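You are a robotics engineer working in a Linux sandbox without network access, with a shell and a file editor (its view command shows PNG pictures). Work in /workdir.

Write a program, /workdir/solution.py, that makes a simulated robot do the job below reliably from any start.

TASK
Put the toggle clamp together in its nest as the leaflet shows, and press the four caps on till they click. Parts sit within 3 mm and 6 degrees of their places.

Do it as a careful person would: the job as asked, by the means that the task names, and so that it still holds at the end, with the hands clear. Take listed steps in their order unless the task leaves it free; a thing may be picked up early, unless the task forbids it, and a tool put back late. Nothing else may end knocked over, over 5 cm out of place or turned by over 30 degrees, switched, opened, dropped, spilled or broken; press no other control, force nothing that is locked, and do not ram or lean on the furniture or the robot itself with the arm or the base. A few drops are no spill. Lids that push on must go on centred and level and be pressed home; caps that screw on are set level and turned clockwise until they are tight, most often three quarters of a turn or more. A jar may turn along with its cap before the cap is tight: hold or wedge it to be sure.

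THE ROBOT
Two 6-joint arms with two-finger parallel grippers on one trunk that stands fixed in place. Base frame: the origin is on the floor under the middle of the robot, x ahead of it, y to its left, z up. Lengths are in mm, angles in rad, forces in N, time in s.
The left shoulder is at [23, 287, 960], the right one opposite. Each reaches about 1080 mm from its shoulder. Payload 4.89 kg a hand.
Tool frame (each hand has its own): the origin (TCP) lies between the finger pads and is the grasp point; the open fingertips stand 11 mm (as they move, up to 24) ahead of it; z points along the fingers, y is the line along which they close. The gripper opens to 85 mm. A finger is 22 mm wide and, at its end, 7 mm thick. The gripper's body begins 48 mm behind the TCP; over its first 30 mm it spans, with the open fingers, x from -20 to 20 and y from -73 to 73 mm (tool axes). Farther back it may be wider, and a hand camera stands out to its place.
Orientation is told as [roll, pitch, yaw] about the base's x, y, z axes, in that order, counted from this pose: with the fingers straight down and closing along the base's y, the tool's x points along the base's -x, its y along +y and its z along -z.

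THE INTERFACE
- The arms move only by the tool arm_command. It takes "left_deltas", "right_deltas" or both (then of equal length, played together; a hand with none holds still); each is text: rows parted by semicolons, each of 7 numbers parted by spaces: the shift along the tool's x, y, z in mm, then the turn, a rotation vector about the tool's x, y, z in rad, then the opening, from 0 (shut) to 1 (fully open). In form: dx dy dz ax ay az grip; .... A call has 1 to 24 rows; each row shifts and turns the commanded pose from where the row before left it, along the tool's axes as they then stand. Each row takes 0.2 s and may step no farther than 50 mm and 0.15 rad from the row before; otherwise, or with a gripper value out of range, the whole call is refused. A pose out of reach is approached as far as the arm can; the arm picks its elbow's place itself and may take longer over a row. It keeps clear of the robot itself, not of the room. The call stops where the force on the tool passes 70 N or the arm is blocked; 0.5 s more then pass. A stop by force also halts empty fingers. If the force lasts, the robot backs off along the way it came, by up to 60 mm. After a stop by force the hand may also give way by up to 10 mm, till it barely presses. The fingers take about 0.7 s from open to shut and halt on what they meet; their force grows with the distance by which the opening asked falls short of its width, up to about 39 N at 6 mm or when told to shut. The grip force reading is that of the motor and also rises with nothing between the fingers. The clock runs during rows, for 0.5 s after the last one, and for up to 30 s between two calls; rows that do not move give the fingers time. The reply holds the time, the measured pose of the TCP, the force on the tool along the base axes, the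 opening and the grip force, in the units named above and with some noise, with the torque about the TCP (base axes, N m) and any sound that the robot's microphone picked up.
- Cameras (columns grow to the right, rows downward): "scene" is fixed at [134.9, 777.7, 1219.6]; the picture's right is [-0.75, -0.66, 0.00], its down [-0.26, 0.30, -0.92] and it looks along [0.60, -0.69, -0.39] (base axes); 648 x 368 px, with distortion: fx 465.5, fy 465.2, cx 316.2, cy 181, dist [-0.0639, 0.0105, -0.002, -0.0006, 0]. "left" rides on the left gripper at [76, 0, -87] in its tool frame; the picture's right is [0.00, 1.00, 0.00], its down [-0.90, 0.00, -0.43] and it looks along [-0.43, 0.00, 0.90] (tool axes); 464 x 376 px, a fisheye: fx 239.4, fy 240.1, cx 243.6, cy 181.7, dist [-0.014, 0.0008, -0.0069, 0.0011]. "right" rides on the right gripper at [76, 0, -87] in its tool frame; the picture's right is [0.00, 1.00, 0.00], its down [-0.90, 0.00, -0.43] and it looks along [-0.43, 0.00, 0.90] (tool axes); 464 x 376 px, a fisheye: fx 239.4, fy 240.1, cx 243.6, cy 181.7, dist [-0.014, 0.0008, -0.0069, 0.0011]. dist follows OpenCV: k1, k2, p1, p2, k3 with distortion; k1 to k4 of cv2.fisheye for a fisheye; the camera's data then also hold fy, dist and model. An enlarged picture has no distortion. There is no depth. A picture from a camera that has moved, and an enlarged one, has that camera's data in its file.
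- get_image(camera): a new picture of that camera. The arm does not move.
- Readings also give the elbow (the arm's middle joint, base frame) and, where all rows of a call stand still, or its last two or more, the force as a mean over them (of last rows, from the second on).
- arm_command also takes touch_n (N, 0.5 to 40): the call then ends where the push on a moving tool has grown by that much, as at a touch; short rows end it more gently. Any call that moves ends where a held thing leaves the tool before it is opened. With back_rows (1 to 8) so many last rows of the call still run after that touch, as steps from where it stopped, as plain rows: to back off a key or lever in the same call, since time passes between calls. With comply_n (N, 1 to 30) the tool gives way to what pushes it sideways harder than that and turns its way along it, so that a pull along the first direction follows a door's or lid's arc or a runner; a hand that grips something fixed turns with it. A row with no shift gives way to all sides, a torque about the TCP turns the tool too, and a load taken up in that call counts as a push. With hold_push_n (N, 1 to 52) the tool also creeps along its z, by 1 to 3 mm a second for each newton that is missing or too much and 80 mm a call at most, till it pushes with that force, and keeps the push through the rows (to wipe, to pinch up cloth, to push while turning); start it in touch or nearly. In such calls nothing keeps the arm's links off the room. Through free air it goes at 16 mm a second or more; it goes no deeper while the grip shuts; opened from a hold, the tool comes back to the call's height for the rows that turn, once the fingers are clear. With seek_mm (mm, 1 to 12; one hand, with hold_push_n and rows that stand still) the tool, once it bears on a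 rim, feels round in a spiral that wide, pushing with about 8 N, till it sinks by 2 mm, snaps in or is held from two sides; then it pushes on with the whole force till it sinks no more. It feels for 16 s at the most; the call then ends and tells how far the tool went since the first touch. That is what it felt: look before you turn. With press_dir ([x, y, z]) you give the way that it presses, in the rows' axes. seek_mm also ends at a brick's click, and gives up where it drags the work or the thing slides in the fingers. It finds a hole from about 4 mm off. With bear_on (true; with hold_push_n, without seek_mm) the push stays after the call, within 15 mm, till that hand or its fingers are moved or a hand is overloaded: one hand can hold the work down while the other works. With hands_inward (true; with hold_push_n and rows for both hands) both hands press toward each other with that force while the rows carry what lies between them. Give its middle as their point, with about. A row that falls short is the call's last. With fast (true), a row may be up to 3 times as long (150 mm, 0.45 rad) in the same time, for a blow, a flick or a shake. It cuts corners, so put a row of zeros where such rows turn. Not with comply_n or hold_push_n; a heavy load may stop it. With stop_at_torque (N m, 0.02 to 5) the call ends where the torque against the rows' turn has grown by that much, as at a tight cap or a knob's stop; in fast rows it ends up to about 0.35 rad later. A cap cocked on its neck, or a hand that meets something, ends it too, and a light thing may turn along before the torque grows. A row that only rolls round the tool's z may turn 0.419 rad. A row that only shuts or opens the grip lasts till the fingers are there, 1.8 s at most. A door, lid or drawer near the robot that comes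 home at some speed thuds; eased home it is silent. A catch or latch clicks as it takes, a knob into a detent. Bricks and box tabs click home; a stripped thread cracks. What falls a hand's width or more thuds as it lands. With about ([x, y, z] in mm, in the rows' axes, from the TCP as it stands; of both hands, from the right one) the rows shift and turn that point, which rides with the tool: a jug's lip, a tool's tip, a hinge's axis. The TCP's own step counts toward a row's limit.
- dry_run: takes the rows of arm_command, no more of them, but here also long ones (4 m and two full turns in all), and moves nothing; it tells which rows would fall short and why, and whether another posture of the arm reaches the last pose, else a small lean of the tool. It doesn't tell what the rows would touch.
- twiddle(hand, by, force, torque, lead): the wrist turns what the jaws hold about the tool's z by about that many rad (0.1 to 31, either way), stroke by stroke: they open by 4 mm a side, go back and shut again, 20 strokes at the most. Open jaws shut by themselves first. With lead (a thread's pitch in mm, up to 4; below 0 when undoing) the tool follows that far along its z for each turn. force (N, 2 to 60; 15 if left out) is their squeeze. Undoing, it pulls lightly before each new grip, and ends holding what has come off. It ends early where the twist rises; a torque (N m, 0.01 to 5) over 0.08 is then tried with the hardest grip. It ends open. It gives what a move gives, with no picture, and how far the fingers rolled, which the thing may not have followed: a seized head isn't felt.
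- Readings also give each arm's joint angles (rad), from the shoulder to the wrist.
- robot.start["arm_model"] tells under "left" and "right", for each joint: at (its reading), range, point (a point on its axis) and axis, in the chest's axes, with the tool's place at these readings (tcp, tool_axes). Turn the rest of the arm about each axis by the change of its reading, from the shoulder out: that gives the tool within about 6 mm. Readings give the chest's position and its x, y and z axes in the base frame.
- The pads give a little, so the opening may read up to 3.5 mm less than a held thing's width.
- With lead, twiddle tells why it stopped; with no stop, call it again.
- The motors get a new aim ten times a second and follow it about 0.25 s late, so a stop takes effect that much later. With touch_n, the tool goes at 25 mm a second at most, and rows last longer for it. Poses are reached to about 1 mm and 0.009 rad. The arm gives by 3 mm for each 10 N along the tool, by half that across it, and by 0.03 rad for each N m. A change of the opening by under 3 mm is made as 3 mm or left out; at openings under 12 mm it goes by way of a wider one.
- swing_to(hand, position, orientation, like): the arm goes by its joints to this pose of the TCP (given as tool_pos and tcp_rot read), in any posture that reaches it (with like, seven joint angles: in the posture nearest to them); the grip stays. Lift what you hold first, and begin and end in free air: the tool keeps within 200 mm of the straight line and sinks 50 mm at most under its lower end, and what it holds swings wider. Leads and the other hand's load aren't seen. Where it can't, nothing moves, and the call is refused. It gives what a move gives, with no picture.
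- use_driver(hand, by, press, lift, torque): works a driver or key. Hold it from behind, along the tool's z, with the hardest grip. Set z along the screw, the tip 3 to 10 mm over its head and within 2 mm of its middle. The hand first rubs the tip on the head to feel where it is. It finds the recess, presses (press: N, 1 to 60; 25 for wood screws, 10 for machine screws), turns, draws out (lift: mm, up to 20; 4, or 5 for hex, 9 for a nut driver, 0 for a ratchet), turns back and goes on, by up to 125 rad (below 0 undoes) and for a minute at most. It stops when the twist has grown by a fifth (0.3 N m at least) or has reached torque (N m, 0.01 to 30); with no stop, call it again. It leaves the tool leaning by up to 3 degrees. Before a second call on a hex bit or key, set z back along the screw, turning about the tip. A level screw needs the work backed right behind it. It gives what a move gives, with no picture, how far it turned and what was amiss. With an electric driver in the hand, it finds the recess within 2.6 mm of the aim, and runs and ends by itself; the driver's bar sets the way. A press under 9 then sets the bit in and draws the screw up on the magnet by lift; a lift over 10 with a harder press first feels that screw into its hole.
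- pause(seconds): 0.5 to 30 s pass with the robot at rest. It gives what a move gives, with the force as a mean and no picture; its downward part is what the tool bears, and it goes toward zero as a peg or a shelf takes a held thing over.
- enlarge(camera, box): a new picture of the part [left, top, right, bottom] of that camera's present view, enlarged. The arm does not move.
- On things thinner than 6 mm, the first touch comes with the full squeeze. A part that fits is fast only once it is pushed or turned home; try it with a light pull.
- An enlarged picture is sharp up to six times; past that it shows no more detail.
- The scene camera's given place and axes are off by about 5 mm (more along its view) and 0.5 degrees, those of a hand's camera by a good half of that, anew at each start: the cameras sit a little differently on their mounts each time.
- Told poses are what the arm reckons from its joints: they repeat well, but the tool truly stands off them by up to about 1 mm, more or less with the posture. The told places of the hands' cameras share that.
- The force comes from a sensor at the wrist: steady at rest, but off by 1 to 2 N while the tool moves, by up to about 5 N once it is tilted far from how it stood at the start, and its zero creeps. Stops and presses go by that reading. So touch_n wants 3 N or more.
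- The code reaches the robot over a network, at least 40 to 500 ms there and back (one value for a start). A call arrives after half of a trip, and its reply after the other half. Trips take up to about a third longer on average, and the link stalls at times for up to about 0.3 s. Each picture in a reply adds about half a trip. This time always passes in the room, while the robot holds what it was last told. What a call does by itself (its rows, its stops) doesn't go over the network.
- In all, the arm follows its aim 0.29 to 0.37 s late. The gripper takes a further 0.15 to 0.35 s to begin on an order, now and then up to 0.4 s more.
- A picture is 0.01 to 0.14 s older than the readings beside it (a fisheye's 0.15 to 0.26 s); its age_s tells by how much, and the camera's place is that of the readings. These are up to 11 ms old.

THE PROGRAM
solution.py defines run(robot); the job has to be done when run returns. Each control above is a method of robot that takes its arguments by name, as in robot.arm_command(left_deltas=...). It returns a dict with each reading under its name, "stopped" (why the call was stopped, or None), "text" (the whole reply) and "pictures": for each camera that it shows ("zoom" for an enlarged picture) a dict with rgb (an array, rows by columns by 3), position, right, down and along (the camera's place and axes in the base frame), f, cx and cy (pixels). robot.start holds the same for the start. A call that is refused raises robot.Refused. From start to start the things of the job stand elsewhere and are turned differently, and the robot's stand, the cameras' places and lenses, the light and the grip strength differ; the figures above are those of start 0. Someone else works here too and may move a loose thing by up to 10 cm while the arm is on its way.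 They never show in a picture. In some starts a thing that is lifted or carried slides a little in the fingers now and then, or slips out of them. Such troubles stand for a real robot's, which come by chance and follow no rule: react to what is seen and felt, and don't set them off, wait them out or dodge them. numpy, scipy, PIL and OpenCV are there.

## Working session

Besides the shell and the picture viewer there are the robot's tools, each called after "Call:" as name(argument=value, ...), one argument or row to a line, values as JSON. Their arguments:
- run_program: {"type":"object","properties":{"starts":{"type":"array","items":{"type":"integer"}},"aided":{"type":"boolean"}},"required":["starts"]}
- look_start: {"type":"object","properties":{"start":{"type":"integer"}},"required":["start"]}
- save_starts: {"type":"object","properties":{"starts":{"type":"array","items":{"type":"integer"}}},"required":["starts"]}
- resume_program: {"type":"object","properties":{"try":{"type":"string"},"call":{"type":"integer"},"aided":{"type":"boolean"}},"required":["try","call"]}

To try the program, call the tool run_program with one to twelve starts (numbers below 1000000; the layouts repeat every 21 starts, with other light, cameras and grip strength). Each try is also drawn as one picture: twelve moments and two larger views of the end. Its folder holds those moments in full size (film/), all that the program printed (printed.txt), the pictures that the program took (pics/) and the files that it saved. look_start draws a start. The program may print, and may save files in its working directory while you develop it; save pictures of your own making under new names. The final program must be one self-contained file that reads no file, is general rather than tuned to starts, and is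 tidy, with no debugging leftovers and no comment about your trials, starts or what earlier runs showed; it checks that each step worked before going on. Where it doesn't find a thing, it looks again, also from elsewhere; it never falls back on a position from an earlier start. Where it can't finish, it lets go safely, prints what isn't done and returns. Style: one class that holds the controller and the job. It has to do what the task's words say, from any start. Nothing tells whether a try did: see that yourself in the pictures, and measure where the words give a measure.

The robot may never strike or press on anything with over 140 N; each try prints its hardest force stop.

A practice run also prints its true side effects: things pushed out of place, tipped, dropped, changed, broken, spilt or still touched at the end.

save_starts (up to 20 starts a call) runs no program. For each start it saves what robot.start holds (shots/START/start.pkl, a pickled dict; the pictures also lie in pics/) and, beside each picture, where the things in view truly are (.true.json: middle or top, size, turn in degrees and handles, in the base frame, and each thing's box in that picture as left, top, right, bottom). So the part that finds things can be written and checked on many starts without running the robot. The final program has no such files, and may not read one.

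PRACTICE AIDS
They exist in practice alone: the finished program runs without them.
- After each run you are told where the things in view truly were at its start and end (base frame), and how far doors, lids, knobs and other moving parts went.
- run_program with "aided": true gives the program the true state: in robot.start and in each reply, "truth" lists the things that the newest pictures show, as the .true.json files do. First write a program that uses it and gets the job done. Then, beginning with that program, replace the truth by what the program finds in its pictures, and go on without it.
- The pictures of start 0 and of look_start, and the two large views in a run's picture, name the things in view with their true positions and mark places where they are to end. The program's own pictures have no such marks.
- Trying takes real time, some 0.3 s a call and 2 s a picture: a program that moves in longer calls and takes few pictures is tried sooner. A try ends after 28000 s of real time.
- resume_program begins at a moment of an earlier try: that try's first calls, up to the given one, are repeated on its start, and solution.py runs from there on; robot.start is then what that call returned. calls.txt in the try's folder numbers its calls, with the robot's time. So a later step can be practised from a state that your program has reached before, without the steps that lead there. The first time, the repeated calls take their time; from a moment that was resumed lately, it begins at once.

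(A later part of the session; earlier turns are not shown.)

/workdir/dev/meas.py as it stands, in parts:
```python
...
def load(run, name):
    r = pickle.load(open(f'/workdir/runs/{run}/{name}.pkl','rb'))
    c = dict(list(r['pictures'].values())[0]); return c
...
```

View /tmp/a.png

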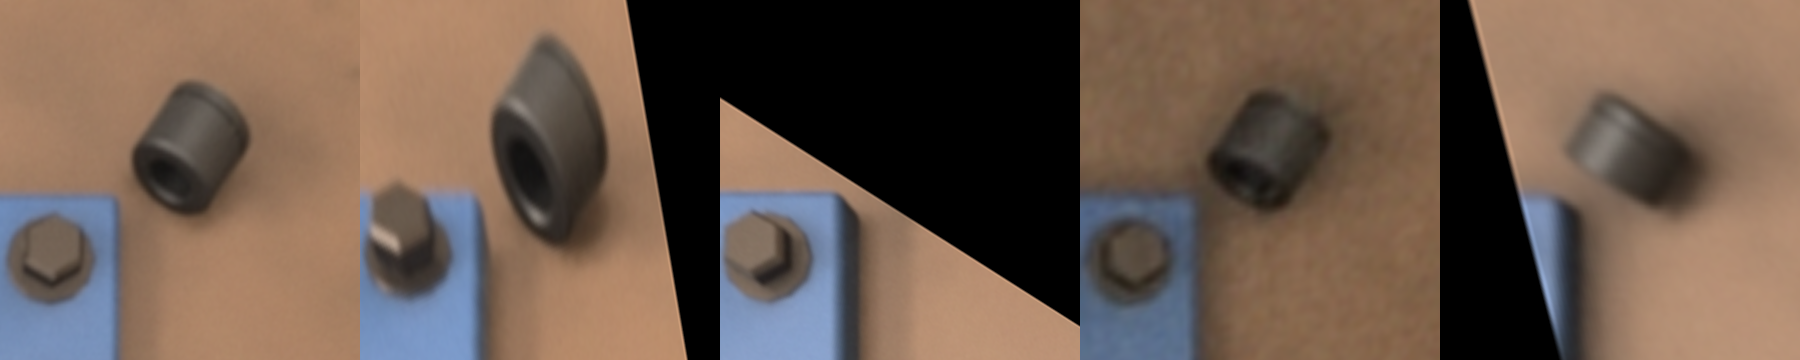

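```bash
cd /workdir; df -h /workdir /tmp | cat
mkdir -p src; cat > src/10_head.py <<'EOF'
"""Assemble the toggle clamp in its nest, in the order of the leaflet.

Lengths are in mm, angles in rad and poses are 4 x 4 matrices. The nest's frame has its origin on the
plate under socket A, x along the plate toward the spindle's block, y away from the label and z up.
"""
from itertools import product
from types import SimpleNamespace

import cv2
import numpy as np
from scipy.spatial.transform import Rotation

HANDS = ("right", "left")
UP = np.array([0.0, 0.0, 1.0])
FINGERS_DOWN = np.diag([-1.0, 1.0, -1.0])
FULL_GAP = 85.0
NOMINAL_BENCH_HEIGHT = 740.0
PLATE = 8.0  # thickness of the nest's plate and of the parts board
SOCKETS = {"A": (0.0, 0.0), "B": (-1.0, 33.0), "C": (0.0, 68.0), "D": (50.0, 66.0)}
SOCKET_FLOOR, PIN_TIP = 14.0, 51.0


# ---------------------------------------------------------------- poses

def turn(x=0.0, y=0.0, z=0.0):
    """The rotation matrix of a rotation vector."""
    return cv2.Rodrigues(np.array([x, y, z], float))[0]


def angles(rotation):
    """The rotation vector of a rotation matrix."""
    return Rotation.from_matrix(rotation).as_rotvec()


def pose(place=(0, 0, 0), rotation=np.eye(3)):
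    result = np.eye(4)
    result[:3, :3], result[:3, 3] = rotation, place
    return result


def shifted(poses, by):
    result = np.array(poses)
    result[..., :3, 3] += by
    return result


def carry(frame, points):
    return np.asarray(points, float) @ frame[:3, :3].T + frame[:3, 3]


def unit(vectors):
    return vectors / np.maximum(np.linalg.norm(vectors, axis=-1, keepdims=True), 1e-9)


def ramp(values, low, high):
    return np.clip((values - low) / (high - low), 0, 1)


def circle(count):
    return np.arange(count) * 2 * np.pi / count


inverse = np.linalg.inv
length = np.linalg.norm


# ---------------------------------------------------------------- shapes

def trace(corners, step, closed=True):
    """Evenly spread points along a polygon, and its direction at each."""
    corners = np.asarray(corners, float)
    points, ways = [], []
    for a, b in zip(corners if closed else corners[:-1], np.roll(corners, -1, 0)):
        count = max(1, round(length(b - a) / step))
        points.append(a + (np.arange(count)[:, None] + 0.5) / count * (b - a))
        ways.append(np.tile(unit(b - a), (count, 1)))
    return np.vstack(points), np.vstack(ways)


def ring(radius, centre=(0, 0), count=24):
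    return np.add(centre, radius * np.c_[np.cos(circle(count)), np.sin(circle(count))])


def box(x0, x1, y0, y1):
    return [(x0, y0), (x1, y0), (x1, y1), (x0, y1)]


def at_height(points, z):
    return np.c_[points, np.full(len(points), float(z))]


def stencil(outlines):
    """A test for points that lie clearly within the first outline and outside the others."""
    low, high = np.min(outlines[0], 0) - 1, np.max(outlines[0], 0) + 1
    scale = min(8.0, 900 / max(high - low))
    mask = np.zeros(np.ceil((high - low) * scale).astype(int)[::-1], np.uint8)
    for index, outline in enumerate(outlines):
        cv2.fillPoly(mask, [np.int32((np.array(outline) - low) * scale * 16)], int(index == 0), shift=4)
    mask = cv2.erode(mask, np.ones((5, 5), np.uint8)).astype(bool)

    def within(x, y):
        column = np.clip((x - low[0]) * scale + 0.5, 0, mask.shape[1] - 1).astype(int)
        return mask[np.clip((y - low[1]) * scale + 0.5, 0, mask.shape[0] - 1).astype(int), column]
    return within


def prism(colour, outline, z0, z1, holes=(), step=2.5, rims=None):
    """A plate with round holes (x, y, radius). Its edges at the heights rims are looked for in pictures."""
    loops = [np.array(outline, float)] + [ring(r, (x, y)) for x, y, r in holes]
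    within = stencil(loops)
    low, high = loops[0].min(0), loops[0].max(0)
    x, y = np.meshgrid(np.arange(low[0], high[0], 0.7), np.arange(low[1], high[1], 0.7))
    face = np.c_[x.ravel(), y.ravel()][within(x, y).ravel()]
    wall = np.vstack([trace(loop, 0.7)[0] for loop in loops])
    skin = [at_height(face, z0), at_height(face, z1)] + [at_height(wall, z) for z in np.arange(z0, z1 + 0.1, 0.8)]
    edges = [(at_height(p, z), at_height(way, 0)) for p, way in (trace(loop, step) for loop in loops)
             for z in ((z0, z1) if rims is None else rims)]
    return SimpleNamespace(colour=colour, skin=np.vstack(skin), edges=edges, flanks=[],
                           holds=lambda p: within(p[..., 0], p[..., 1]) & (p[..., 2] > z0 + 0.2) & (p[..., 2] < z1 - 0.2))


def lathe(colour, profile, rims, centre=(0, 0)):
    """A turned body: its profile (radius, z) runs up the outside; the rims are looked for in pictures."""
    profile = np.array(profile, float)
    within = stencil([profile if profile[:, 0].min() > 0 else np.where(profile == 0, (-2, 0), profile)])
    skin = [at_height(ring(r, centre, int(9 * r) + 1), z) for r, z in trace(profile, 0.7)[0] if r > 0]
    edges = []
    for r, z in rims:
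        points, ways = trace(ring(r, centre, max(12, round(4 * r))), np.inf)
        edges.append((at_height(centre + r * unit(points - centre), z), at_height(ways, 0)))
    flanks = [trace((a, b), 1.5, False) for a, b in zip(profile, profile[1:]) if b[1] - a[1] > 2.5 and a[0] > 0]
    return SimpleNamespace(colour=colour, skin=np.vstack(skin), edges=edges, flanks=flanks, centre=np.array(centre),
                           holds=lambda p: within(np.hypot(p[..., 0] - centre[0], p[..., 1] - centre[1]), p[..., 2]))


def shape(*solids):
    skin = np.vstack([solid.skin for solid in solids])
    middle = (skin.min(0) + skin.max(0)) / 2
    edges = [edge for solid in solids for edge in solid.edges]
    return SimpleNamespace(solids=solids, skin=skin, middle=middle, radius=length(skin - middle, axis=1).max(),
                           sparse=skin[np.unique(np.round(skin / 3), axis=0, return_index=True)[1]],
                           points=np.vstack([e[0] for e in edges]), ways=np.vstack([e[1] for e in edges]))


def post(radius, top, centre):
    return lathe("dark", [(0, 0), (radius, 0), (radius, top), (0, top)], [(radius, top)], centre)


def build_shapes():
    """The parts and fixtures, each in its own frame. A flat part's origin lies under one of its holes."""
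    cheek = [(-17, -19), (67, -19), (67, 16), (63.2, 72), (56.2, 79.5), (44, 79.5), (37, 72), (25, 16), (-9, 16), (-17, 8)]
    cheek_holes = [(0, 0, 4.4), (50, 66, 4.4)]
    flange = box(-17, 67, -19, -15)
    link = [(9.5 * np.cos(a), 9.5 * np.sin(a) + (35 if k < 9 else 0))
            for k, a in enumerate(np.r_[np.linspace(0, np.pi, 9), np.linspace(np.pi, 2 * np.pi, 9)])]
    arm = [(-11, -5), (-4, -13), (126, -13), (126, 9), (-4, 10), (-11, 5)]
    handle = [(-12, -5), (-5.5, -12), (5, -12), (12, -5), (11.5, 39), (5.5, 45), (-12, 45), (-12, 41), (-50.5, 40.5),
              (-50.5, 25.5), (-12, 21)]
    sleeve = [(-135, 25), (-132, 22), (-53.5, 22), (-50.5, 25), (-50.5, 41), (-53.5, 44), (-132, 44), (-135, 41)]
    socket = [(0, 0), (10.4, 0), (10.4, 20), (6.9, 20), (6.9, SOCKET_FLOOR), (0, SOCKET_FLOOR)]
    nut = [(4, 0), (7, 0), (7, 6.7), (4, 6.7)]
    return {
        "pin": shape(lathe("brass", [(0, 0), (6.5, 0), (6.5, 6), (4, 6), (4, 32), (2.25, 37), (0, 37)],
                           [(6.5, 0), (6.5, 6), (2.25, 37)])),
        "bush": shape(lathe("bronze", [(4.4, 0), (7, 0), (7, 12), (4.4, 12)],
                            [(6.9, 0.2), (6.9, 11.8), (4.5, 0.2), (4.5, 11.8)])),
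        "cap": shape(lathe("dark", [(4.3, 0), (8, 0), (8, 11.5), (4, 12.7), (0, 13), (0, 11), (4.3, 11)],
                           [(7.9, 0.1), (8, 11.5), (4.5, 0)])),
        "link": shape(prism("brass", link, 0, 4, [(0, 0, 4.4), (0, 35, 4.4)], step=2)),
        "lower cheek": shape(prism("steel", cheek, 0, 4, cheek_holes, rims=[4]),
                             prism("steel", flange, -15, 0.5, rims=[-15], step=5)),
        "upper cheek": shape(prism("steel", cheek, 0, 4, cheek_holes), prism("steel", flange, 3.5, 19, rims=[19])),
        "arm": shape(prism("steel", arm, 0, 12, [(0, 0, 4.4), (50, -2, 7.4)], rims=[12]),
                     prism("steel", box(125, 136, -13, 9), 0, 2, rims=[]),
                     prism("steel", box(134.8, 144, -13, 9), 0, 12, rims=[12])),
        "handle": shape(prism("steel", handle, 0, 12, [(0, 0, 7.4), (-1, 33, 4.4)], rims=[12], step=2),
                        prism("red", sleeve, -3, 15, rims=[13.5], step=6)),
        "spindle": shape(lathe("dark", [(0, -83), (8, -83), (10, -81), (10, -65), (6, -60), (0, -60)], [(8, -83), (6, -60)]),
                         lathe("steel", [(0, -61), (4, -61), (4, 26), (0, 26)], [(4, 26)]),
                         *(lathe("steel", np.add(nut, (0, z)), [(6.5, z), (6.5, z + 6.7)]) for z in (-18.7, 12))),
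        "nest": shape(prism("blue", box(-145, 159.5, -40, 100), -PLATE, 0, rims=[-0.3], step=8),
                      *(lathe("dark", socket, [(10.37, 20), (6.9, 20)], centre) for centre in SOCKETS.values()),
                      post(7, 20.4, (49.2, 5.1)), post(7, 24.3, (97.4, 66.1)), post(8, 20.8, (-100, 33.4)),
                      prism("dark", box(118.3, 141.9, -9.7, 2.3), 0, 19.8, rims=[19.8]),
                      *(prism("dark", ring(7, centre), 0, 6, rims=[]) for centre in product((-133, 149), (-28, 88.5)))),
        "board": shape(prism("wood", box(-100, 100, -85, 85), 0, PLATE, rims=[PLATE], step=8),
                       *(prism("wood", box(-4, 96, y - 3, y + 3), 0, 18, rims=[]) for y in (44, 66)),
                       *(prism("steel", ring(3, (x, 56)), 0, 18, rims=[]) for x in (-74, -29))),
        "rest": shape(prism("wood", box(-120, 120, -50, 50), 0, 4, rims=[4], step=8),
                      *(prism("wood", box(-120, 120, y - 3.5, y + 3.5), 0, 24, rims=[24], step=8) for y in (-21, 21))),
        "leaflet": shape(prism("steel", box(-220, 220, 0, 305), -3, 0, rims=[0], step=8)),
    }


def fingertip(gap):
    """How far the fingertips stand ahead of the TCP at an opening."""
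    return np.sqrt(57.15 ** 2 - (gap / 2 - 5.8) ** 2) - 32.55


def gripper_boxes(gap):
    """The gripper as boxes [[low corner], [high corner]] in the tool's frame."""
    tip, inner = fingertip(gap), gap / 2
    finger = np.array([[(-11, inner, tip - 37.5), (11, inner + 7, tip)],
                       [(-7.5, inner + 6, tip - 42), (7.5, inner + 13.5, tip - 6)],
                       [(-19.5, inner, tip - 65), (19.5, inner + 16, tip - 38)],
                       [(-14, inner + 14, tip - 70), (14, inner + 34, tip - 44)]])
    body = [[(-20, -42, -100), (20, 42, -48)], [(-14, -73, -95), (14, 73, -52)], [(-38, -38, -215), (38, 38, -100)],
            [(-57, -17, -122), (-28, 17, -82)], [(38, -6, -127), (70, 6, -103)], [(65, -15, -118), (98, 15, -83)]]
    return np.concatenate([finger, np.sort(finger * (1, -1, 1), axis=1), body])


def box_skin(corners, step):
    axes = [np.linspace(a, b, int(np.ceil((b - a) / step)) + 1) for a, b in zip(*corners)]
    points = np.stack(np.meshgrid(*axes), -1).reshape(-1, 3)
    return points[((points == corners[0]) | (points == corners[1])).any(1)]


def outline_from(form, eye):
    """The edges and flanks of a shape, seen from eye (in the shape's frame): points and directions."""
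    points, ways = [form.points], [form.ways]
    for solid in form.solids:
        for spots, slopes in solid.flanks:
            off = eye[:2] - solid.centre
            cosine = (spots[:, 0] + slopes[:, 0] / slopes[:, 1] * (eye[2] - spots[:, 1])) / max(length(off), 1e-6)
            seen = np.abs(cosine) < 0.9
            for side in (-1, 1):
                azimuth = np.arctan2(off[1], off[0]) + side * np.arccos(cosine[seen])
                out = np.c_[np.cos(azimuth), np.sin(azimuth)]
                points.append(np.c_[solid.centre + out * spots[seen, :1], spots[seen, 1]])
                ways.append(np.c_[out * slopes[seen, :1], slopes[seen, 1]])
    return np.vstack(points), np.vstack(ways)


def hidden_by(form, frame, points, eye):
    """Which of the points a shape at the pose frame hides from eye."""
    back = inverse(frame)
    points, eye = carry(back, points), carry(back, eye)
    steps = np.r_[0.7, 1.3, np.arange(2, 16), np.arange(16, 75, 2.5)]
    rays = points[:, None] + steps[:, None] * unit(eye - points)[:, None]
    return np.any([solid.holds(rays).any(1) for solid in form.solids], 0)


# ---------------------------------------------------------------- pictures

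def project(view, points):
    """Pixels of points in the base frame."""
    x, y, z = np.moveaxis((points - view.camera[:3, 3]) @ view.camera[:3, :3], -1, 0)
    if view.model == "fisheye":
        r = np.hypot(x, y) + 1e-9
        angle = np.minimum(np.arctan2(r, z), 1.4)
        scale = angle * np.polyval(np.r_[view.dist[::-1], 1], angle ** 2) / r
        x, y = x * scale, y * scale
    else:
        x, y = x / np.maximum(z, 1), y / np.maximum(z, 1)
        if view.model == "radial":
            k1, k2, p1, p2, k3 = view.dist
            r2 = np.minimum(x * x + y * y, 2)
            scale = 1 + r2 * (k1 + r2 * (k2 + r2 * k3))
            x, y = x * scale + 2 * p1 * x * y + p2 * (r2 + 2 * x * x), y * scale + p1 * (r2 + 2 * y * y) + 2 * p2 * x * y
    return np.stack([view.cx + view.fx * x, view.cy + view.fy * y], -1)


def sample(image, pixels):
    pixels = np.float32(pixels)
    return cv2.remap(image, pixels[..., 0], pixels[..., 1], cv2.INTER_LINEAR, borderMode=cv2.BORDER_REPLICATE)


def in_sight(view, pixels):
    """Which pixels lie in the picture and are not covered by the gripper."""
    columns = np.clip(pixels[..., 0] + 0.5, 0, view.free.shape[1] - 1).astype(int)
    return view.free[np.clip(pixels[..., 1] + 0.5, 0, view.free.shape[0] - 1).astype(int), columns]


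def behind_gripper(view, points):
    """Which of the points the camera's own gripper hides."""
    if view.tool is None:
        return np.zeros(len(points), bool)
    back = inverse(view.tool)
    eye = carry(back, view.camera[:3, 3])
    way = carry(back, points) - eye
    boxes = gripper_boxes(view.gap)[:10] + np.array([(-1, -0.7, -1), (1, 0.7, 1)])
    crossings = (boxes[:, :, None] - eye) / np.where(np.abs(way) < 1e-6, 1e-6, way)
    enter, leave = crossings.min(1).max(-1), crossings.max(1).min(-1)
    return ((enter < leave) & (enter < 1) & (leave > 0)).any(0)


def in_picture(view, pixels):
    height, width = view.rgb.shape[:2]
    inside = (pixels > 2).all(-1) & (pixels[..., 0] < width - 3) & (pixels[..., 1] < height - 3)
    if view.model == "fisheye":
        inside &= length(pixels - (view.cx, view.cy), axis=-1) < 0.98 * view.fx
    return inside


def visible(view, points):
    return in_picture(view, project(view, points)) & ~behind_gripper(view, points)


def edge_matches(view, points, ways, reach):
    """For points on a shape's edges: the picture's best edge within reach (px), its normal and its strength."""
    pixels = project(view, points)
    along = unit(project(view, points + 0.1 * ways) - pixels)
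    normal = along[:, ::-1] * (-1, 1)
    steps = np.arange(-np.ceil(reach) - 1.5, np.ceil(reach) + 1.6, 0.5)
    across = pixels[:, None] + steps[:, None] * normal[:, None]
    profile = np.mean([sample(view.smooth, across + k * along[:, None]) for k in (-1.5, 0, 1.5)], 0)
    slope, steps = length(profile[:, 4:] - profile[:, :-4], axis=2), steps[2:-2]
    peaks = (slope[:, 1:-1] >= slope[:, :-2]) & (slope[:, 1:-1] >= slope[:, 2:])
    merit = peaks * np.sqrt(slope[:, 1:-1]) * np.exp(-0.8 * (steps[1:-1] / reach) ** 2)
    best, rows = merit.argmax(1) + 1, np.arange(len(points))
    before, peak, after = (slope[rows, best + k] for k in (-1, 0, 1))
    offset = steps[best] + 0.25 * np.clip((before - after) / np.minimum(before - 2 * peak + after, -1e-6), -2, 2)
    return pixels + offset[:, None] * normal, normal, ramp(peak, 0.03, 0.14) * peaks.any(1)
EOF
python3 - <<'EOF'
import re
s=open('/workdir/src/10_head.py').read()
i=s.index('def in_sight'); j=s.index('def behind_gripper')
open('/workdir/src/10_head.py','w').write(s[:i]+s[j:])
EOF
cat > /tmp/t.py <<'EOF'
import time; t=time.time()
exec(open('/workdir/src/10_head.py').read())
S=build_shapes(); print(time.time()-t)
for k,v in S.items(): print(k,len(v.skin),len(v.sparse),len(v.points),v.middle.round(1),round(v.radius,1))
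import pickle
for s in (0,1,5):
  d=pickle.load(open(f'shots/{s}/start.pkl','rb'))
  for h in HANDS:
    T=pose(d[h+'_tool_pos'],Rotation.from_euler('xyz',d[h+'_tcp_rot']).as_matrix()@FINGERS_DOWN); c=d['pictures'][h]
    C=pose(c['position'],np.c_[c['right'],c['down'],c['along']]); M=inverse(T)@C; print(M[:3,3].round(2),M[:3,2].round(4),M[:3,0].round(4))
EOF
python3 /tmp/t.py
```

```text
Filesystem      Size  Used Avail Use% Mounted on
/dev/vda        252G  1.5G   80G   2% /
/dev/vda        252G  1.5G   80G   2% /
1.5773987770080566
pin 2623 140 64 [ 0.   0.  18.5] 19.5
bush 2184 120 92 [0. 0. 6.] 9.0
cap 2633 169 82 [0.  0.  6.5] 10.1
link 4744 244 232 [ 0.  17.5  2. ] 27.0
lower cheek 28980 1476 220 [25.  30.2 -5.5] 65.2
upper cheek 28980 1476 440 [25.  30.2  9.5] 65.2
arm 23334 1265 198 [66.5 -1.5  6. ] 78.5
handle 27870 1667 195 [-61.5  16.5   6. ] 77.9
spindle 11362 571 176 [  0.    0.  -28.5] 55.0
nest 222170 11906 504 [ 7.2 30.   8.2] 168.2
board 169402 8970 92 [0. 0. 9.] 131.3
rest 159044 8124 208 [ 0.  0. 12.] 130.4
leaflet 550636 30282 186 [  0.  152.5  -1.5] 267.5
[ 76.53  -0.15 -86.45] [-0.4311  0.001   0.9023] [-0.0016  1.     -0.0019]
[ 76.5   0.4 -86.8] [-4.307e-01  2.000e-04  9.025e-01] [ 1.e-04  1.e+00 -3.e-04]
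[ 76.33  -0.45 -86.65] [-0.4287  0.0016  0.9035] [-0.0015  1.     -0.0026]
[ 7.63e+01  5.00e-02 -8.68e+01] [-4.293e-01  5.000e-04  9.032e-01] [-0.0021  1.     -0.0016]
[ 76.4    0.21 -86.4 ] [-0.4298  0.0024  0.903 ] [ 0.002   1.     -0.0018]
[ 76.3    0.25 -86.7 ] [-0.4304  0.001   0.9027] [ 7.e-04  1.e+00 -8.e-04]
```

```bash
cd /workdir && ls -la . src dev runs && cat src/10_head.py
```

```text
.:
total 44
drwxr-xr-x  8 agent agent 4096 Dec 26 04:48 .
drwxr-xr-x 22 root  root  4096 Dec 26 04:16 ..
drwxr-xr-x  2 agent agent 4096 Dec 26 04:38 dev
drwxr-xr-x  2 agent agent 4096 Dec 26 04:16 pics
drwxr-xr-x  7 agent agent 4096 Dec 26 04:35 runs
drwxr-xr-x 22 agent agent 4096 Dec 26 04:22 shots
-rw-r--r--  1 agent agent 7040 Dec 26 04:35 solution.py
drwxr-xr-x  2 agent agent 4096 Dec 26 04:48 src
drwxr-xr-x  3 agent agent 4096 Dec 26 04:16 start0

dev:
total 40
drwxr-xr-x 2 agent agent 4096 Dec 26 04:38 .
drwxr-xr-x 8 agent agent 4096 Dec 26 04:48 ..
-rw-r--r-- 1 agent agent 5046 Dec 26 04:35 base.py
-rw-r--r-- 1 agent agent  176 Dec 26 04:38 calL.npy
-rw-r--r-- 1 agent agent  176 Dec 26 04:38 calR.npy
-rw-r--r-- 1 agent agent 1994 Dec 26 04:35 ex1.py
-rw-r--r-- 1 agent agent 1108 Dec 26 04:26 lst.py
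-rw-r--r-- 1 agent agent 3334 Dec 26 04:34 meas.py
-rw-r--r-- 1 agent agent  663 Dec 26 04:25 mont.py

runs:
total 28
drwxr-xr-x 7 agent agent 4096 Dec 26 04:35 .
drwxr-xr-x 8 agent agent 4096 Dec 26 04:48 ..
drwxr-xr-x 3 agent agent 4096 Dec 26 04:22 002_start1
drwxr-xr-x 4 agent agent 4096 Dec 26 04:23 003_start0
drwxr-xr-x 4 agent agent 4096 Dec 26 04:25 004_start0
drwxr-xr-x 4 agent agent 4096 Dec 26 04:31 005_start0
drwxr-xr-x 4 agent agent 4096 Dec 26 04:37 006_start0

src:
total 24
drwxr-xr-x 2 agent agent  4096 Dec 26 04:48 .
drwxr-xr-x 8 agent agent  4096 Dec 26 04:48 ..
-rw-r--r-- 1 agent agent 15413 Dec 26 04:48 10_head.py
"""Assemble the toggle clamp in its nest, in the order of the leaflet.

Lengths are in mm, angles in rad and poses are 4 x 4 matrices. The nest's frame has its origin on the
plate under socket A, x along the plate toward the spindle's block, y away from the label and z up.
"""
from itertools import product
from types import SimpleNamespace

import cv2
import numpy as np
from scipy.spatial.transform import Rotation

HANDS = ("right", "left")
UP = np.array([0.0, 0.0, 1.0])
FINGERS_DOWN = np.diag([-1.0, 1.0, -1.0])
FULL_GAP = 85.0
NOMINAL_BENCH_HEIGHT = 740.0
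PLATE = 8.0  # thickness of the nest's plate and of the parts board
SOCKETS = {"A": (0.0, 0.0), "B": (-1.0, 33.0), "C": (0.0, 68.0), "D": (50.0, 66.0)}
SOCKET_FLOOR, PIN_TIP = 14.0, 51.0


# ---------------------------------------------------------------- poses

def turn(x=0.0, y=0.0, z=0.0):
    """The rotation matrix of a rotation vector."""
    return cv2.Rodrigues(np.array([x, y, z], float))[0]


def angles(rotation):
    """The rotation vector of a rotation matrix."""
    return Rotation.from_matrix(rotation).as_rotvec()


def pose(place=(0, 0, 0), rotation=np.eye(3)):
    result = np.eye(4)
    result[:3, :3], result[:3, 3] = rotation, place
    return result


def shifted(poses, by):
    result = np.array(poses)
    result[..., :3, 3] += by
    return result


def carry(frame, points):
    return np.asarray(points, float) @ frame[:3, :3].T + frame[:3, 3]


def unit(vectors):
    return vectors / np.maximum(np.linalg.norm(vectors, axis=-1, keepdims=True), 1e-9)


def ramp(values, low, high):
    return np.clip((values - low) / (high - low), 0, 1)


def circle(count):
    return np.arange(count) * 2 * np.pi / count


inverse = np.linalg.inv
length = np.linalg.norm


# ---------------------------------------------------------------- shapes

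def trace(corners, step, closed=True):
    """Evenly spread points along a polygon, and its direction at each."""
    corners = np.asarray(corners, float)
    points, ways = [], []
    for a, b in zip(corners if closed else corners[:-1], np.roll(corners, -1, 0)):
        count = max(1, round(length(b - a) / step))
        points.append(a + (np.arange(count)[:, None] + 0.5) / count * (b - a))
        ways.append(np.tile(unit(b - a), (count, 1)))
    return np.vstack(points), np.vstack(ways)


def ring(radius, centre=(0, 0), count=24):
    return np.add(centre, radius * np.c_[np.cos(circle(count)), np.sin(circle(count))])


def box(x0, x1, y0, y1):
    return [(x0, y0), (x1, y0), (x1, y1), (x0, y1)]


def at_height(points, z):
    return np.c_[points, np.full(len(points), float(z))]


def stencil(outlines):
    """A test for points that lie clearly within the first outline and outside the others."""
    low, high = np.min(outlines[0], 0) - 1, np.max(outlines[0], 0) + 1
    scale = min(8.0, 900 / max(high - low))
    mask = np.zeros(np.ceil((high - low) * scale).astype(int)[::-1], np.uint8)
    for index, outline in enumerate(outlines):
        cv2.fillPoly(mask, [np.int32((np.array(outline) - low) * scale * 16)], int(index == 0), shift=4)
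    mask = cv2.erode(mask, np.ones((5, 5), np.uint8)).astype(bool)

    def within(x, y):
        column = np.clip((x - low[0]) * scale + 0.5, 0, mask.shape[1] - 1).astype(int)
        return mask[np.clip((y - low[1]) * scale + 0.5, 0, mask.shape[0] - 1).astype(int), column]
    return within


def prism(colour, outline, z0, z1, holes=(), step=2.5, rims=None):
    """A plate with round holes (x, y, radius). Its edges at the heights rims are looked for in pictures."""
    loops = [np.array(outline, float)] + [ring(r, (x, y)) for x, y, r in holes]
    within = stencil(loops)
    low, high = loops[0].min(0), loops[0].max(0)
    x, y = np.meshgrid(np.arange(low[0], high[0], 0.7), np.arange(low[1], high[1], 0.7))
    face = np.c_[x.ravel(), y.ravel()][within(x, y).ravel()]
    wall = np.vstack([trace(loop, 0.7)[0] for loop in loops])
    skin = [at_height(face, z0), at_height(face, z1)] + [at_height(wall, z) for z in np.arange(z0, z1 + 0.1, 0.8)]
    edges = [(at_height(p, z), at_height(way, 0)) for p, way in (trace(loop, step) for loop in loops)
             for z in ((z0, z1) if rims is None else rims)]
    return SimpleNamespace(colour=colour, skin=np.vstack(skin), edges=edges, flanks=[],
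                           holds=lambda p: within(p[..., 0], p[..., 1]) & (p[..., 2] > z0 + 0.2) & (p[..., 2] < z1 - 0.2))


def lathe(colour, profile, rims, centre=(0, 0)):
    """A turned body: its profile (radius, z) runs up the outside; the rims are looked for in pictures."""
    profile = np.array(profile, float)
    within = stencil([profile if profile[:, 0].min() > 0 else np.where(profile == 0, (-2, 0), profile)])
    skin = [at_height(ring(r, centre, int(9 * r) + 1), z) for r, z in trace(profile, 0.7)[0] if r > 0]
    edges = []
    for r, z in rims:
        points, ways = trace(ring(r, centre, max(12, round(4 * r))), np.inf)
        edges.append((at_height(centre + r * unit(points - centre), z), at_height(ways, 0)))
    flanks = [trace((a, b), 1.5, False) for a, b in zip(profile, profile[1:]) if b[1] - a[1] > 2.5 and a[0] > 0]
    return SimpleNamespace(colour=colour, skin=np.vstack(skin), edges=edges, flanks=flanks, centre=np.array(centre),
                           holds=lambda p: within(np.hypot(p[..., 0] - centre[0], p[..., 1] - centre[1]), p[..., 2]))


def shape(*solids):
    skin = np.vstack([solid.skin for solid in solids])
    middle = (skin.min(0) + skin.max(0)) / 2
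    edges = [edge for solid in solids for edge in solid.edges]
    return SimpleNamespace(solids=solids, skin=skin, middle=middle, radius=length(skin - middle, axis=1).max(),
                           sparse=skin[np.unique(np.round(skin / 3), axis=0, return_index=True)[1]],
                           points=np.vstack([e[0] for e in edges]), ways=np.vstack([e[1] for e in edges]))


def post(radius, top, centre):
    return lathe("dark", [(0, 0), (radius, 0), (radius, top), (0, top)], [(radius, top)], centre)


def build_shapes():
    """The parts and fixtures, each in its own frame. A flat part's origin lies under one of its holes."""
    cheek = [(-17, -19), (67, -19), (67, 16), (63.2, 72), (56.2, 79.5), (44, 79.5), (37, 72), (25, 16), (-9, 16), (-17, 8)]
    cheek_holes = [(0, 0, 4.4), (50, 66, 4.4)]
    flange = box(-17, 67, -19, -15)
    link = [(9.5 * np.cos(a), 9.5 * np.sin(a) + (35 if k < 9 else 0))
            for k, a in enumerate(np.r_[np.linspace(0, np.pi, 9), np.linspace(np.pi, 2 * np.pi, 9)])]
    arm = [(-11, -5), (-4, -13), (126, -13), (126, 9), (-4, 10), (-11, 5)]
    handle = [(-12, -5), (-5.5, -12), (5, -12), (12, -5), (11.5, 39), (5.5, 45), (-12, 45), (-12, 41), (-50.5, 40.5),
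              (-50.5, 25.5), (-12, 21)]
    sleeve = [(-135, 25), (-132, 22), (-53.5, 22), (-50.5, 25), (-50.5, 41), (-53.5, 44), (-132, 44), (-135, 41)]
    socket = [(0, 0), (10.4, 0), (10.4, 20), (6.9, 20), (6.9, SOCKET_FLOOR), (0, SOCKET_FLOOR)]
    nut = [(4, 0), (7, 0), (7, 6.7), (4, 6.7)]
    return {
        "pin": shape(lathe("brass", [(0, 0), (6.5, 0), (6.5, 6), (4, 6), (4, 32), (2.25, 37), (0, 37)],
                           [(6.5, 0), (6.5, 6), (2.25, 37)])),
        "bush": shape(lathe("bronze", [(4.4, 0), (7, 0), (7, 12), (4.4, 12)],
                            [(6.9, 0.2), (6.9, 11.8), (4.5, 0.2), (4.5, 11.8)])),
        "cap": shape(lathe("dark", [(4.3, 0), (8, 0), (8, 11.5), (4, 12.7), (0, 13), (0, 11), (4.3, 11)],
                           [(7.9, 0.1), (8, 11.5), (4.5, 0)])),
        "link": shape(prism("brass", link, 0, 4, [(0, 0, 4.4), (0, 35, 4.4)], step=2)),
        "lower cheek": shape(prism("steel", cheek, 0, 4, cheek_holes, rims=[4]),
                             prism("steel", flange, -15, 0.5, rims=[-15], step=5)),
        "upper cheek": shape(prism("steel", cheek, 0, 4, cheek_holes), prism("steel", flange, 3.5, 19, rims=[19])),
        "arm": shape(prism("steel", arm, 0, 12, [(0, 0, 4.4), (50, -2, 7.4)], rims=[12]),
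                     prism("steel", box(125, 136, -13, 9), 0, 2, rims=[]),
                     prism("steel", box(134.8, 144, -13, 9), 0, 12, rims=[12])),
        "handle": shape(prism("steel", handle, 0, 12, [(0, 0, 7.4), (-1, 33, 4.4)], rims=[12], step=2),
                        prism("red", sleeve, -3, 15, rims=[13.5], step=6)),
        "spindle": shape(lathe("dark", [(0, -83), (8, -83), (10, -81), (10, -65), (6, -60), (0, -60)], [(8, -83), (6, -60)]),
                         lathe("steel", [(0, -61), (4, -61), (4, 26), (0, 26)], [(4, 26)]),
                         *(lathe("steel", np.add(nut, (0, z)), [(6.5, z), (6.5, z + 6.7)]) for z in (-18.7, 12))),
        "nest": shape(prism("blue", box(-145, 159.5, -40, 100), -PLATE, 0, rims=[-0.3], step=8),
                      *(lathe("dark", socket, [(10.37, 20), (6.9, 20)], centre) for centre in SOCKETS.values()),
                      post(7, 20.4, (49.2, 5.1)), post(7, 24.3, (97.4, 66.1)), post(8, 20.8, (-100, 33.4)),
                      prism("dark", box(118.3, 141.9, -9.7, 2.3), 0, 19.8, rims=[19.8]),
                      *(prism("dark", ring(7, centre), 0, 6, rims=[]) for centre in product((-133, 149), (-28, 88.5)))),
        "board": shape(prism("wood", box(-100, 100, -85, 85), 0, PLATE, rims=[PLATE], step=8),
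                       *(prism("wood", box(-4, 96, y - 3, y + 3), 0, 18, rims=[]) for y in (44, 66)),
                       *(prism("steel", ring(3, (x, 56)), 0, 18, rims=[]) for x in (-74, -29))),
        "rest": shape(prism("wood", box(-120, 120, -50, 50), 0, 4, rims=[4], step=8),
                      *(prism("wood", box(-120, 120, y - 3.5, y + 3.5), 0, 24, rims=[24], step=8) for y in (-21, 21))),
        "leaflet": shape(prism("steel", box(-220, 220, 0, 305), -3, 0, rims=[0], step=8)),
    }


def fingertip(gap):
    """How far the fingertips stand ahead of the TCP at an opening."""
    return np.sqrt(57.15 ** 2 - (gap / 2 - 5.8) ** 2) - 32.55


def gripper_boxes(gap):
    """The gripper as boxes [[low corner], [high corner]] in the tool's frame."""
    tip, inner = fingertip(gap), gap / 2
    finger = np.array([[(-11, inner, tip - 37.5), (11, inner + 7, tip)],
                       [(-7.5, inner + 6, tip - 42), (7.5, inner + 13.5, tip - 6)],
                       [(-19.5, inner, tip - 65), (19.5, inner + 16, tip - 38)],
                       [(-14, inner + 14, tip - 70), (14, inner + 34, tip - 44)]])
    body = [[(-20, -42, -100), (20, 42, -48)], [(-14, -73, -95), (14, 73, -52)], [(-38, -38, -215), (38, 38, -100)],
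            [(-57, -17, -122), (-28, 17, -82)], [(38, -6, -127), (70, 6, -103)], [(65, -15, -118), (98, 15, -83)]]
    return np.concatenate([finger, np.sort(finger * (1, -1, 1), axis=1), body])


def box_skin(corners, step):
    axes = [np.linspace(a, b, int(np.ceil((b - a) / step)) + 1) for a, b in zip(*corners)]
    points = np.stack(np.meshgrid(*axes), -1).reshape(-1, 3)
    return points[((points == corners[0]) | (points == corners[1])).any(1)]


def outline_from(form, eye):
    """The edges and flanks of a shape, seen from eye (in the shape's frame): points and directions."""
    points, ways = [form.points], [form.ways]
    for solid in form.solids:
        for spots, slopes in solid.flanks:
            off = eye[:2] - solid.centre
            cosine = (spots[:, 0] + slopes[:, 0] / slopes[:, 1] * (eye[2] - spots[:, 1])) / max(length(off), 1e-6)
            seen = np.abs(cosine) < 0.9
            for side in (-1, 1):
                azimuth = np.arctan2(off[1], off[0]) + side * np.arccos(cosine[seen])
                out = np.c_[np.cos(azimuth), np.sin(azimuth)]
                points.append(np.c_[solid.centre + out * spots[seen, :1], spots[seen, 1]])
                ways.append(np.c_[out * slopes[seen, :1], slopes[seen, 1]])
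    return np.vstack(points), np.vstack(ways)


def hidden_by(form, frame, points, eye):
    """Which of the points a shape at the pose frame hides from eye."""
    back = inverse(frame)
    points, eye = carry(back, points), carry(back, eye)
    steps = np.r_[0.7, 1.3, np.arange(2, 16), np.arange(16, 75, 2.5)]
    rays = points[:, None] + steps[:, None] * unit(eye - points)[:, None]
    return np.any([solid.holds(rays).any(1) for solid in form.solids], 0)


# ---------------------------------------------------------------- pictures

def project(view, points):
    """Pixels of points in the base frame."""
    x, y, z = np.moveaxis((points - view.camera[:3, 3]) @ view.camera[:3, :3], -1, 0)
    if view.model == "fisheye":
        r = np.hypot(x, y) + 1e-9
        angle = np.minimum(np.arctan2(r, z), 1.4)
        scale = angle * np.polyval(np.r_[view.dist[::-1], 1], angle ** 2) / r
        x, y = x * scale, y * scale
    else:
        x, y = x / np.maximum(z, 1), y / np.maximum(z, 1)
        if view.model == "radial":
            k1, k2, p1, p2, k3 = view.dist
            r2 = np.minimum(x * x + y * y, 2)
            scale = 1 + r2 * (k1 + r2 * (k2 + r2 * k3))
            x, y = x * scale + 2 * p1 * x * y + p2 * (r2 + 2 * x * x), y * scale + p1 * (r2 + 2 * y * y) + 2 * p2 * x * y
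    return np.stack([view.cx + view.fx * x, view.cy + view.fy * y], -1)


def sample(image, pixels):
    pixels = np.float32(pixels)
    return cv2.remap(image, pixels[..., 0], pixels[..., 1], cv2.INTER_LINEAR, borderMode=cv2.BORDER_REPLICATE)


def behind_gripper(view, points):
    """Which of the points the camera's own gripper hides."""
    if view.tool is None:
        return np.zeros(len(points), bool)
    back = inverse(view.tool)
    eye = carry(back, view.camera[:3, 3])
    way = carry(back, points) - eye
    boxes = gripper_boxes(view.gap)[:10] + np.array([(-1, -0.7, -1), (1, 0.7, 1)])
    crossings = (boxes[:, :, None] - eye) / np.where(np.abs(way) < 1e-6, 1e-6, way)
    enter, leave = crossings.min(1).max(-1), crossings.max(1).min(-1)
    return ((enter < leave) & (enter < 1) & (leave > 0)).any(0)


def in_picture(view, pixels):
    height, width = view.rgb.shape[:2]
    inside = (pixels > 2).all(-1) & (pixels[..., 0] < width - 3) & (pixels[..., 1] < height - 3)
    if view.model == "fisheye":
        inside &= length(pixels - (view.cx, view.cy), axis=-1) < 0.98 * view.fx
    return inside


def visible(view, points):
    return in_picture(view, project(view, points)) & ~behind_gripper(view, points)


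def edge_matches(view, points, ways, reach):
    """For points on a shape's edges: the picture's best edge within reach (px), its normal and its strength."""
    pixels = project(view, points)
    along = unit(project(view, points + 0.1 * ways) - pixels)
    normal = along[:, ::-1] * (-1, 1)
    steps = np.arange(-np.ceil(reach) - 1.5, np.ceil(reach) + 1.6, 0.5)
    across = pixels[:, None] + steps[:, None] * normal[:, None]
    profile = np.mean([sample(view.smooth, across + k * along[:, None]) for k in (-1.5, 0, 1.5)], 0)
    slope, steps = length(profile[:, 4:] - profile[:, :-4], axis=2), steps[2:-2]
    peaks = (slope[:, 1:-1] >= slope[:, :-2]) & (slope[:, 1:-1] >= slope[:, 2:])
    merit = peaks * np.sqrt(slope[:, 1:-1]) * np.exp(-0.8 * (steps[1:-1] / reach) ** 2)
    best, rows = merit.argmax(1) + 1, np.arange(len(points))
    before, peak, after = (slope[rows, best + k] for k in (-1, 0, 1))
    offset = steps[best] + 0.25 * np.clip((before - after) / np.minimum(before - 2 * peak + after, -1e-6), -2, 2)
    return pixels + offset[:, None] * normal, normal, ramp(peak, 0.03, 0.14) * peaks.any(1)
```

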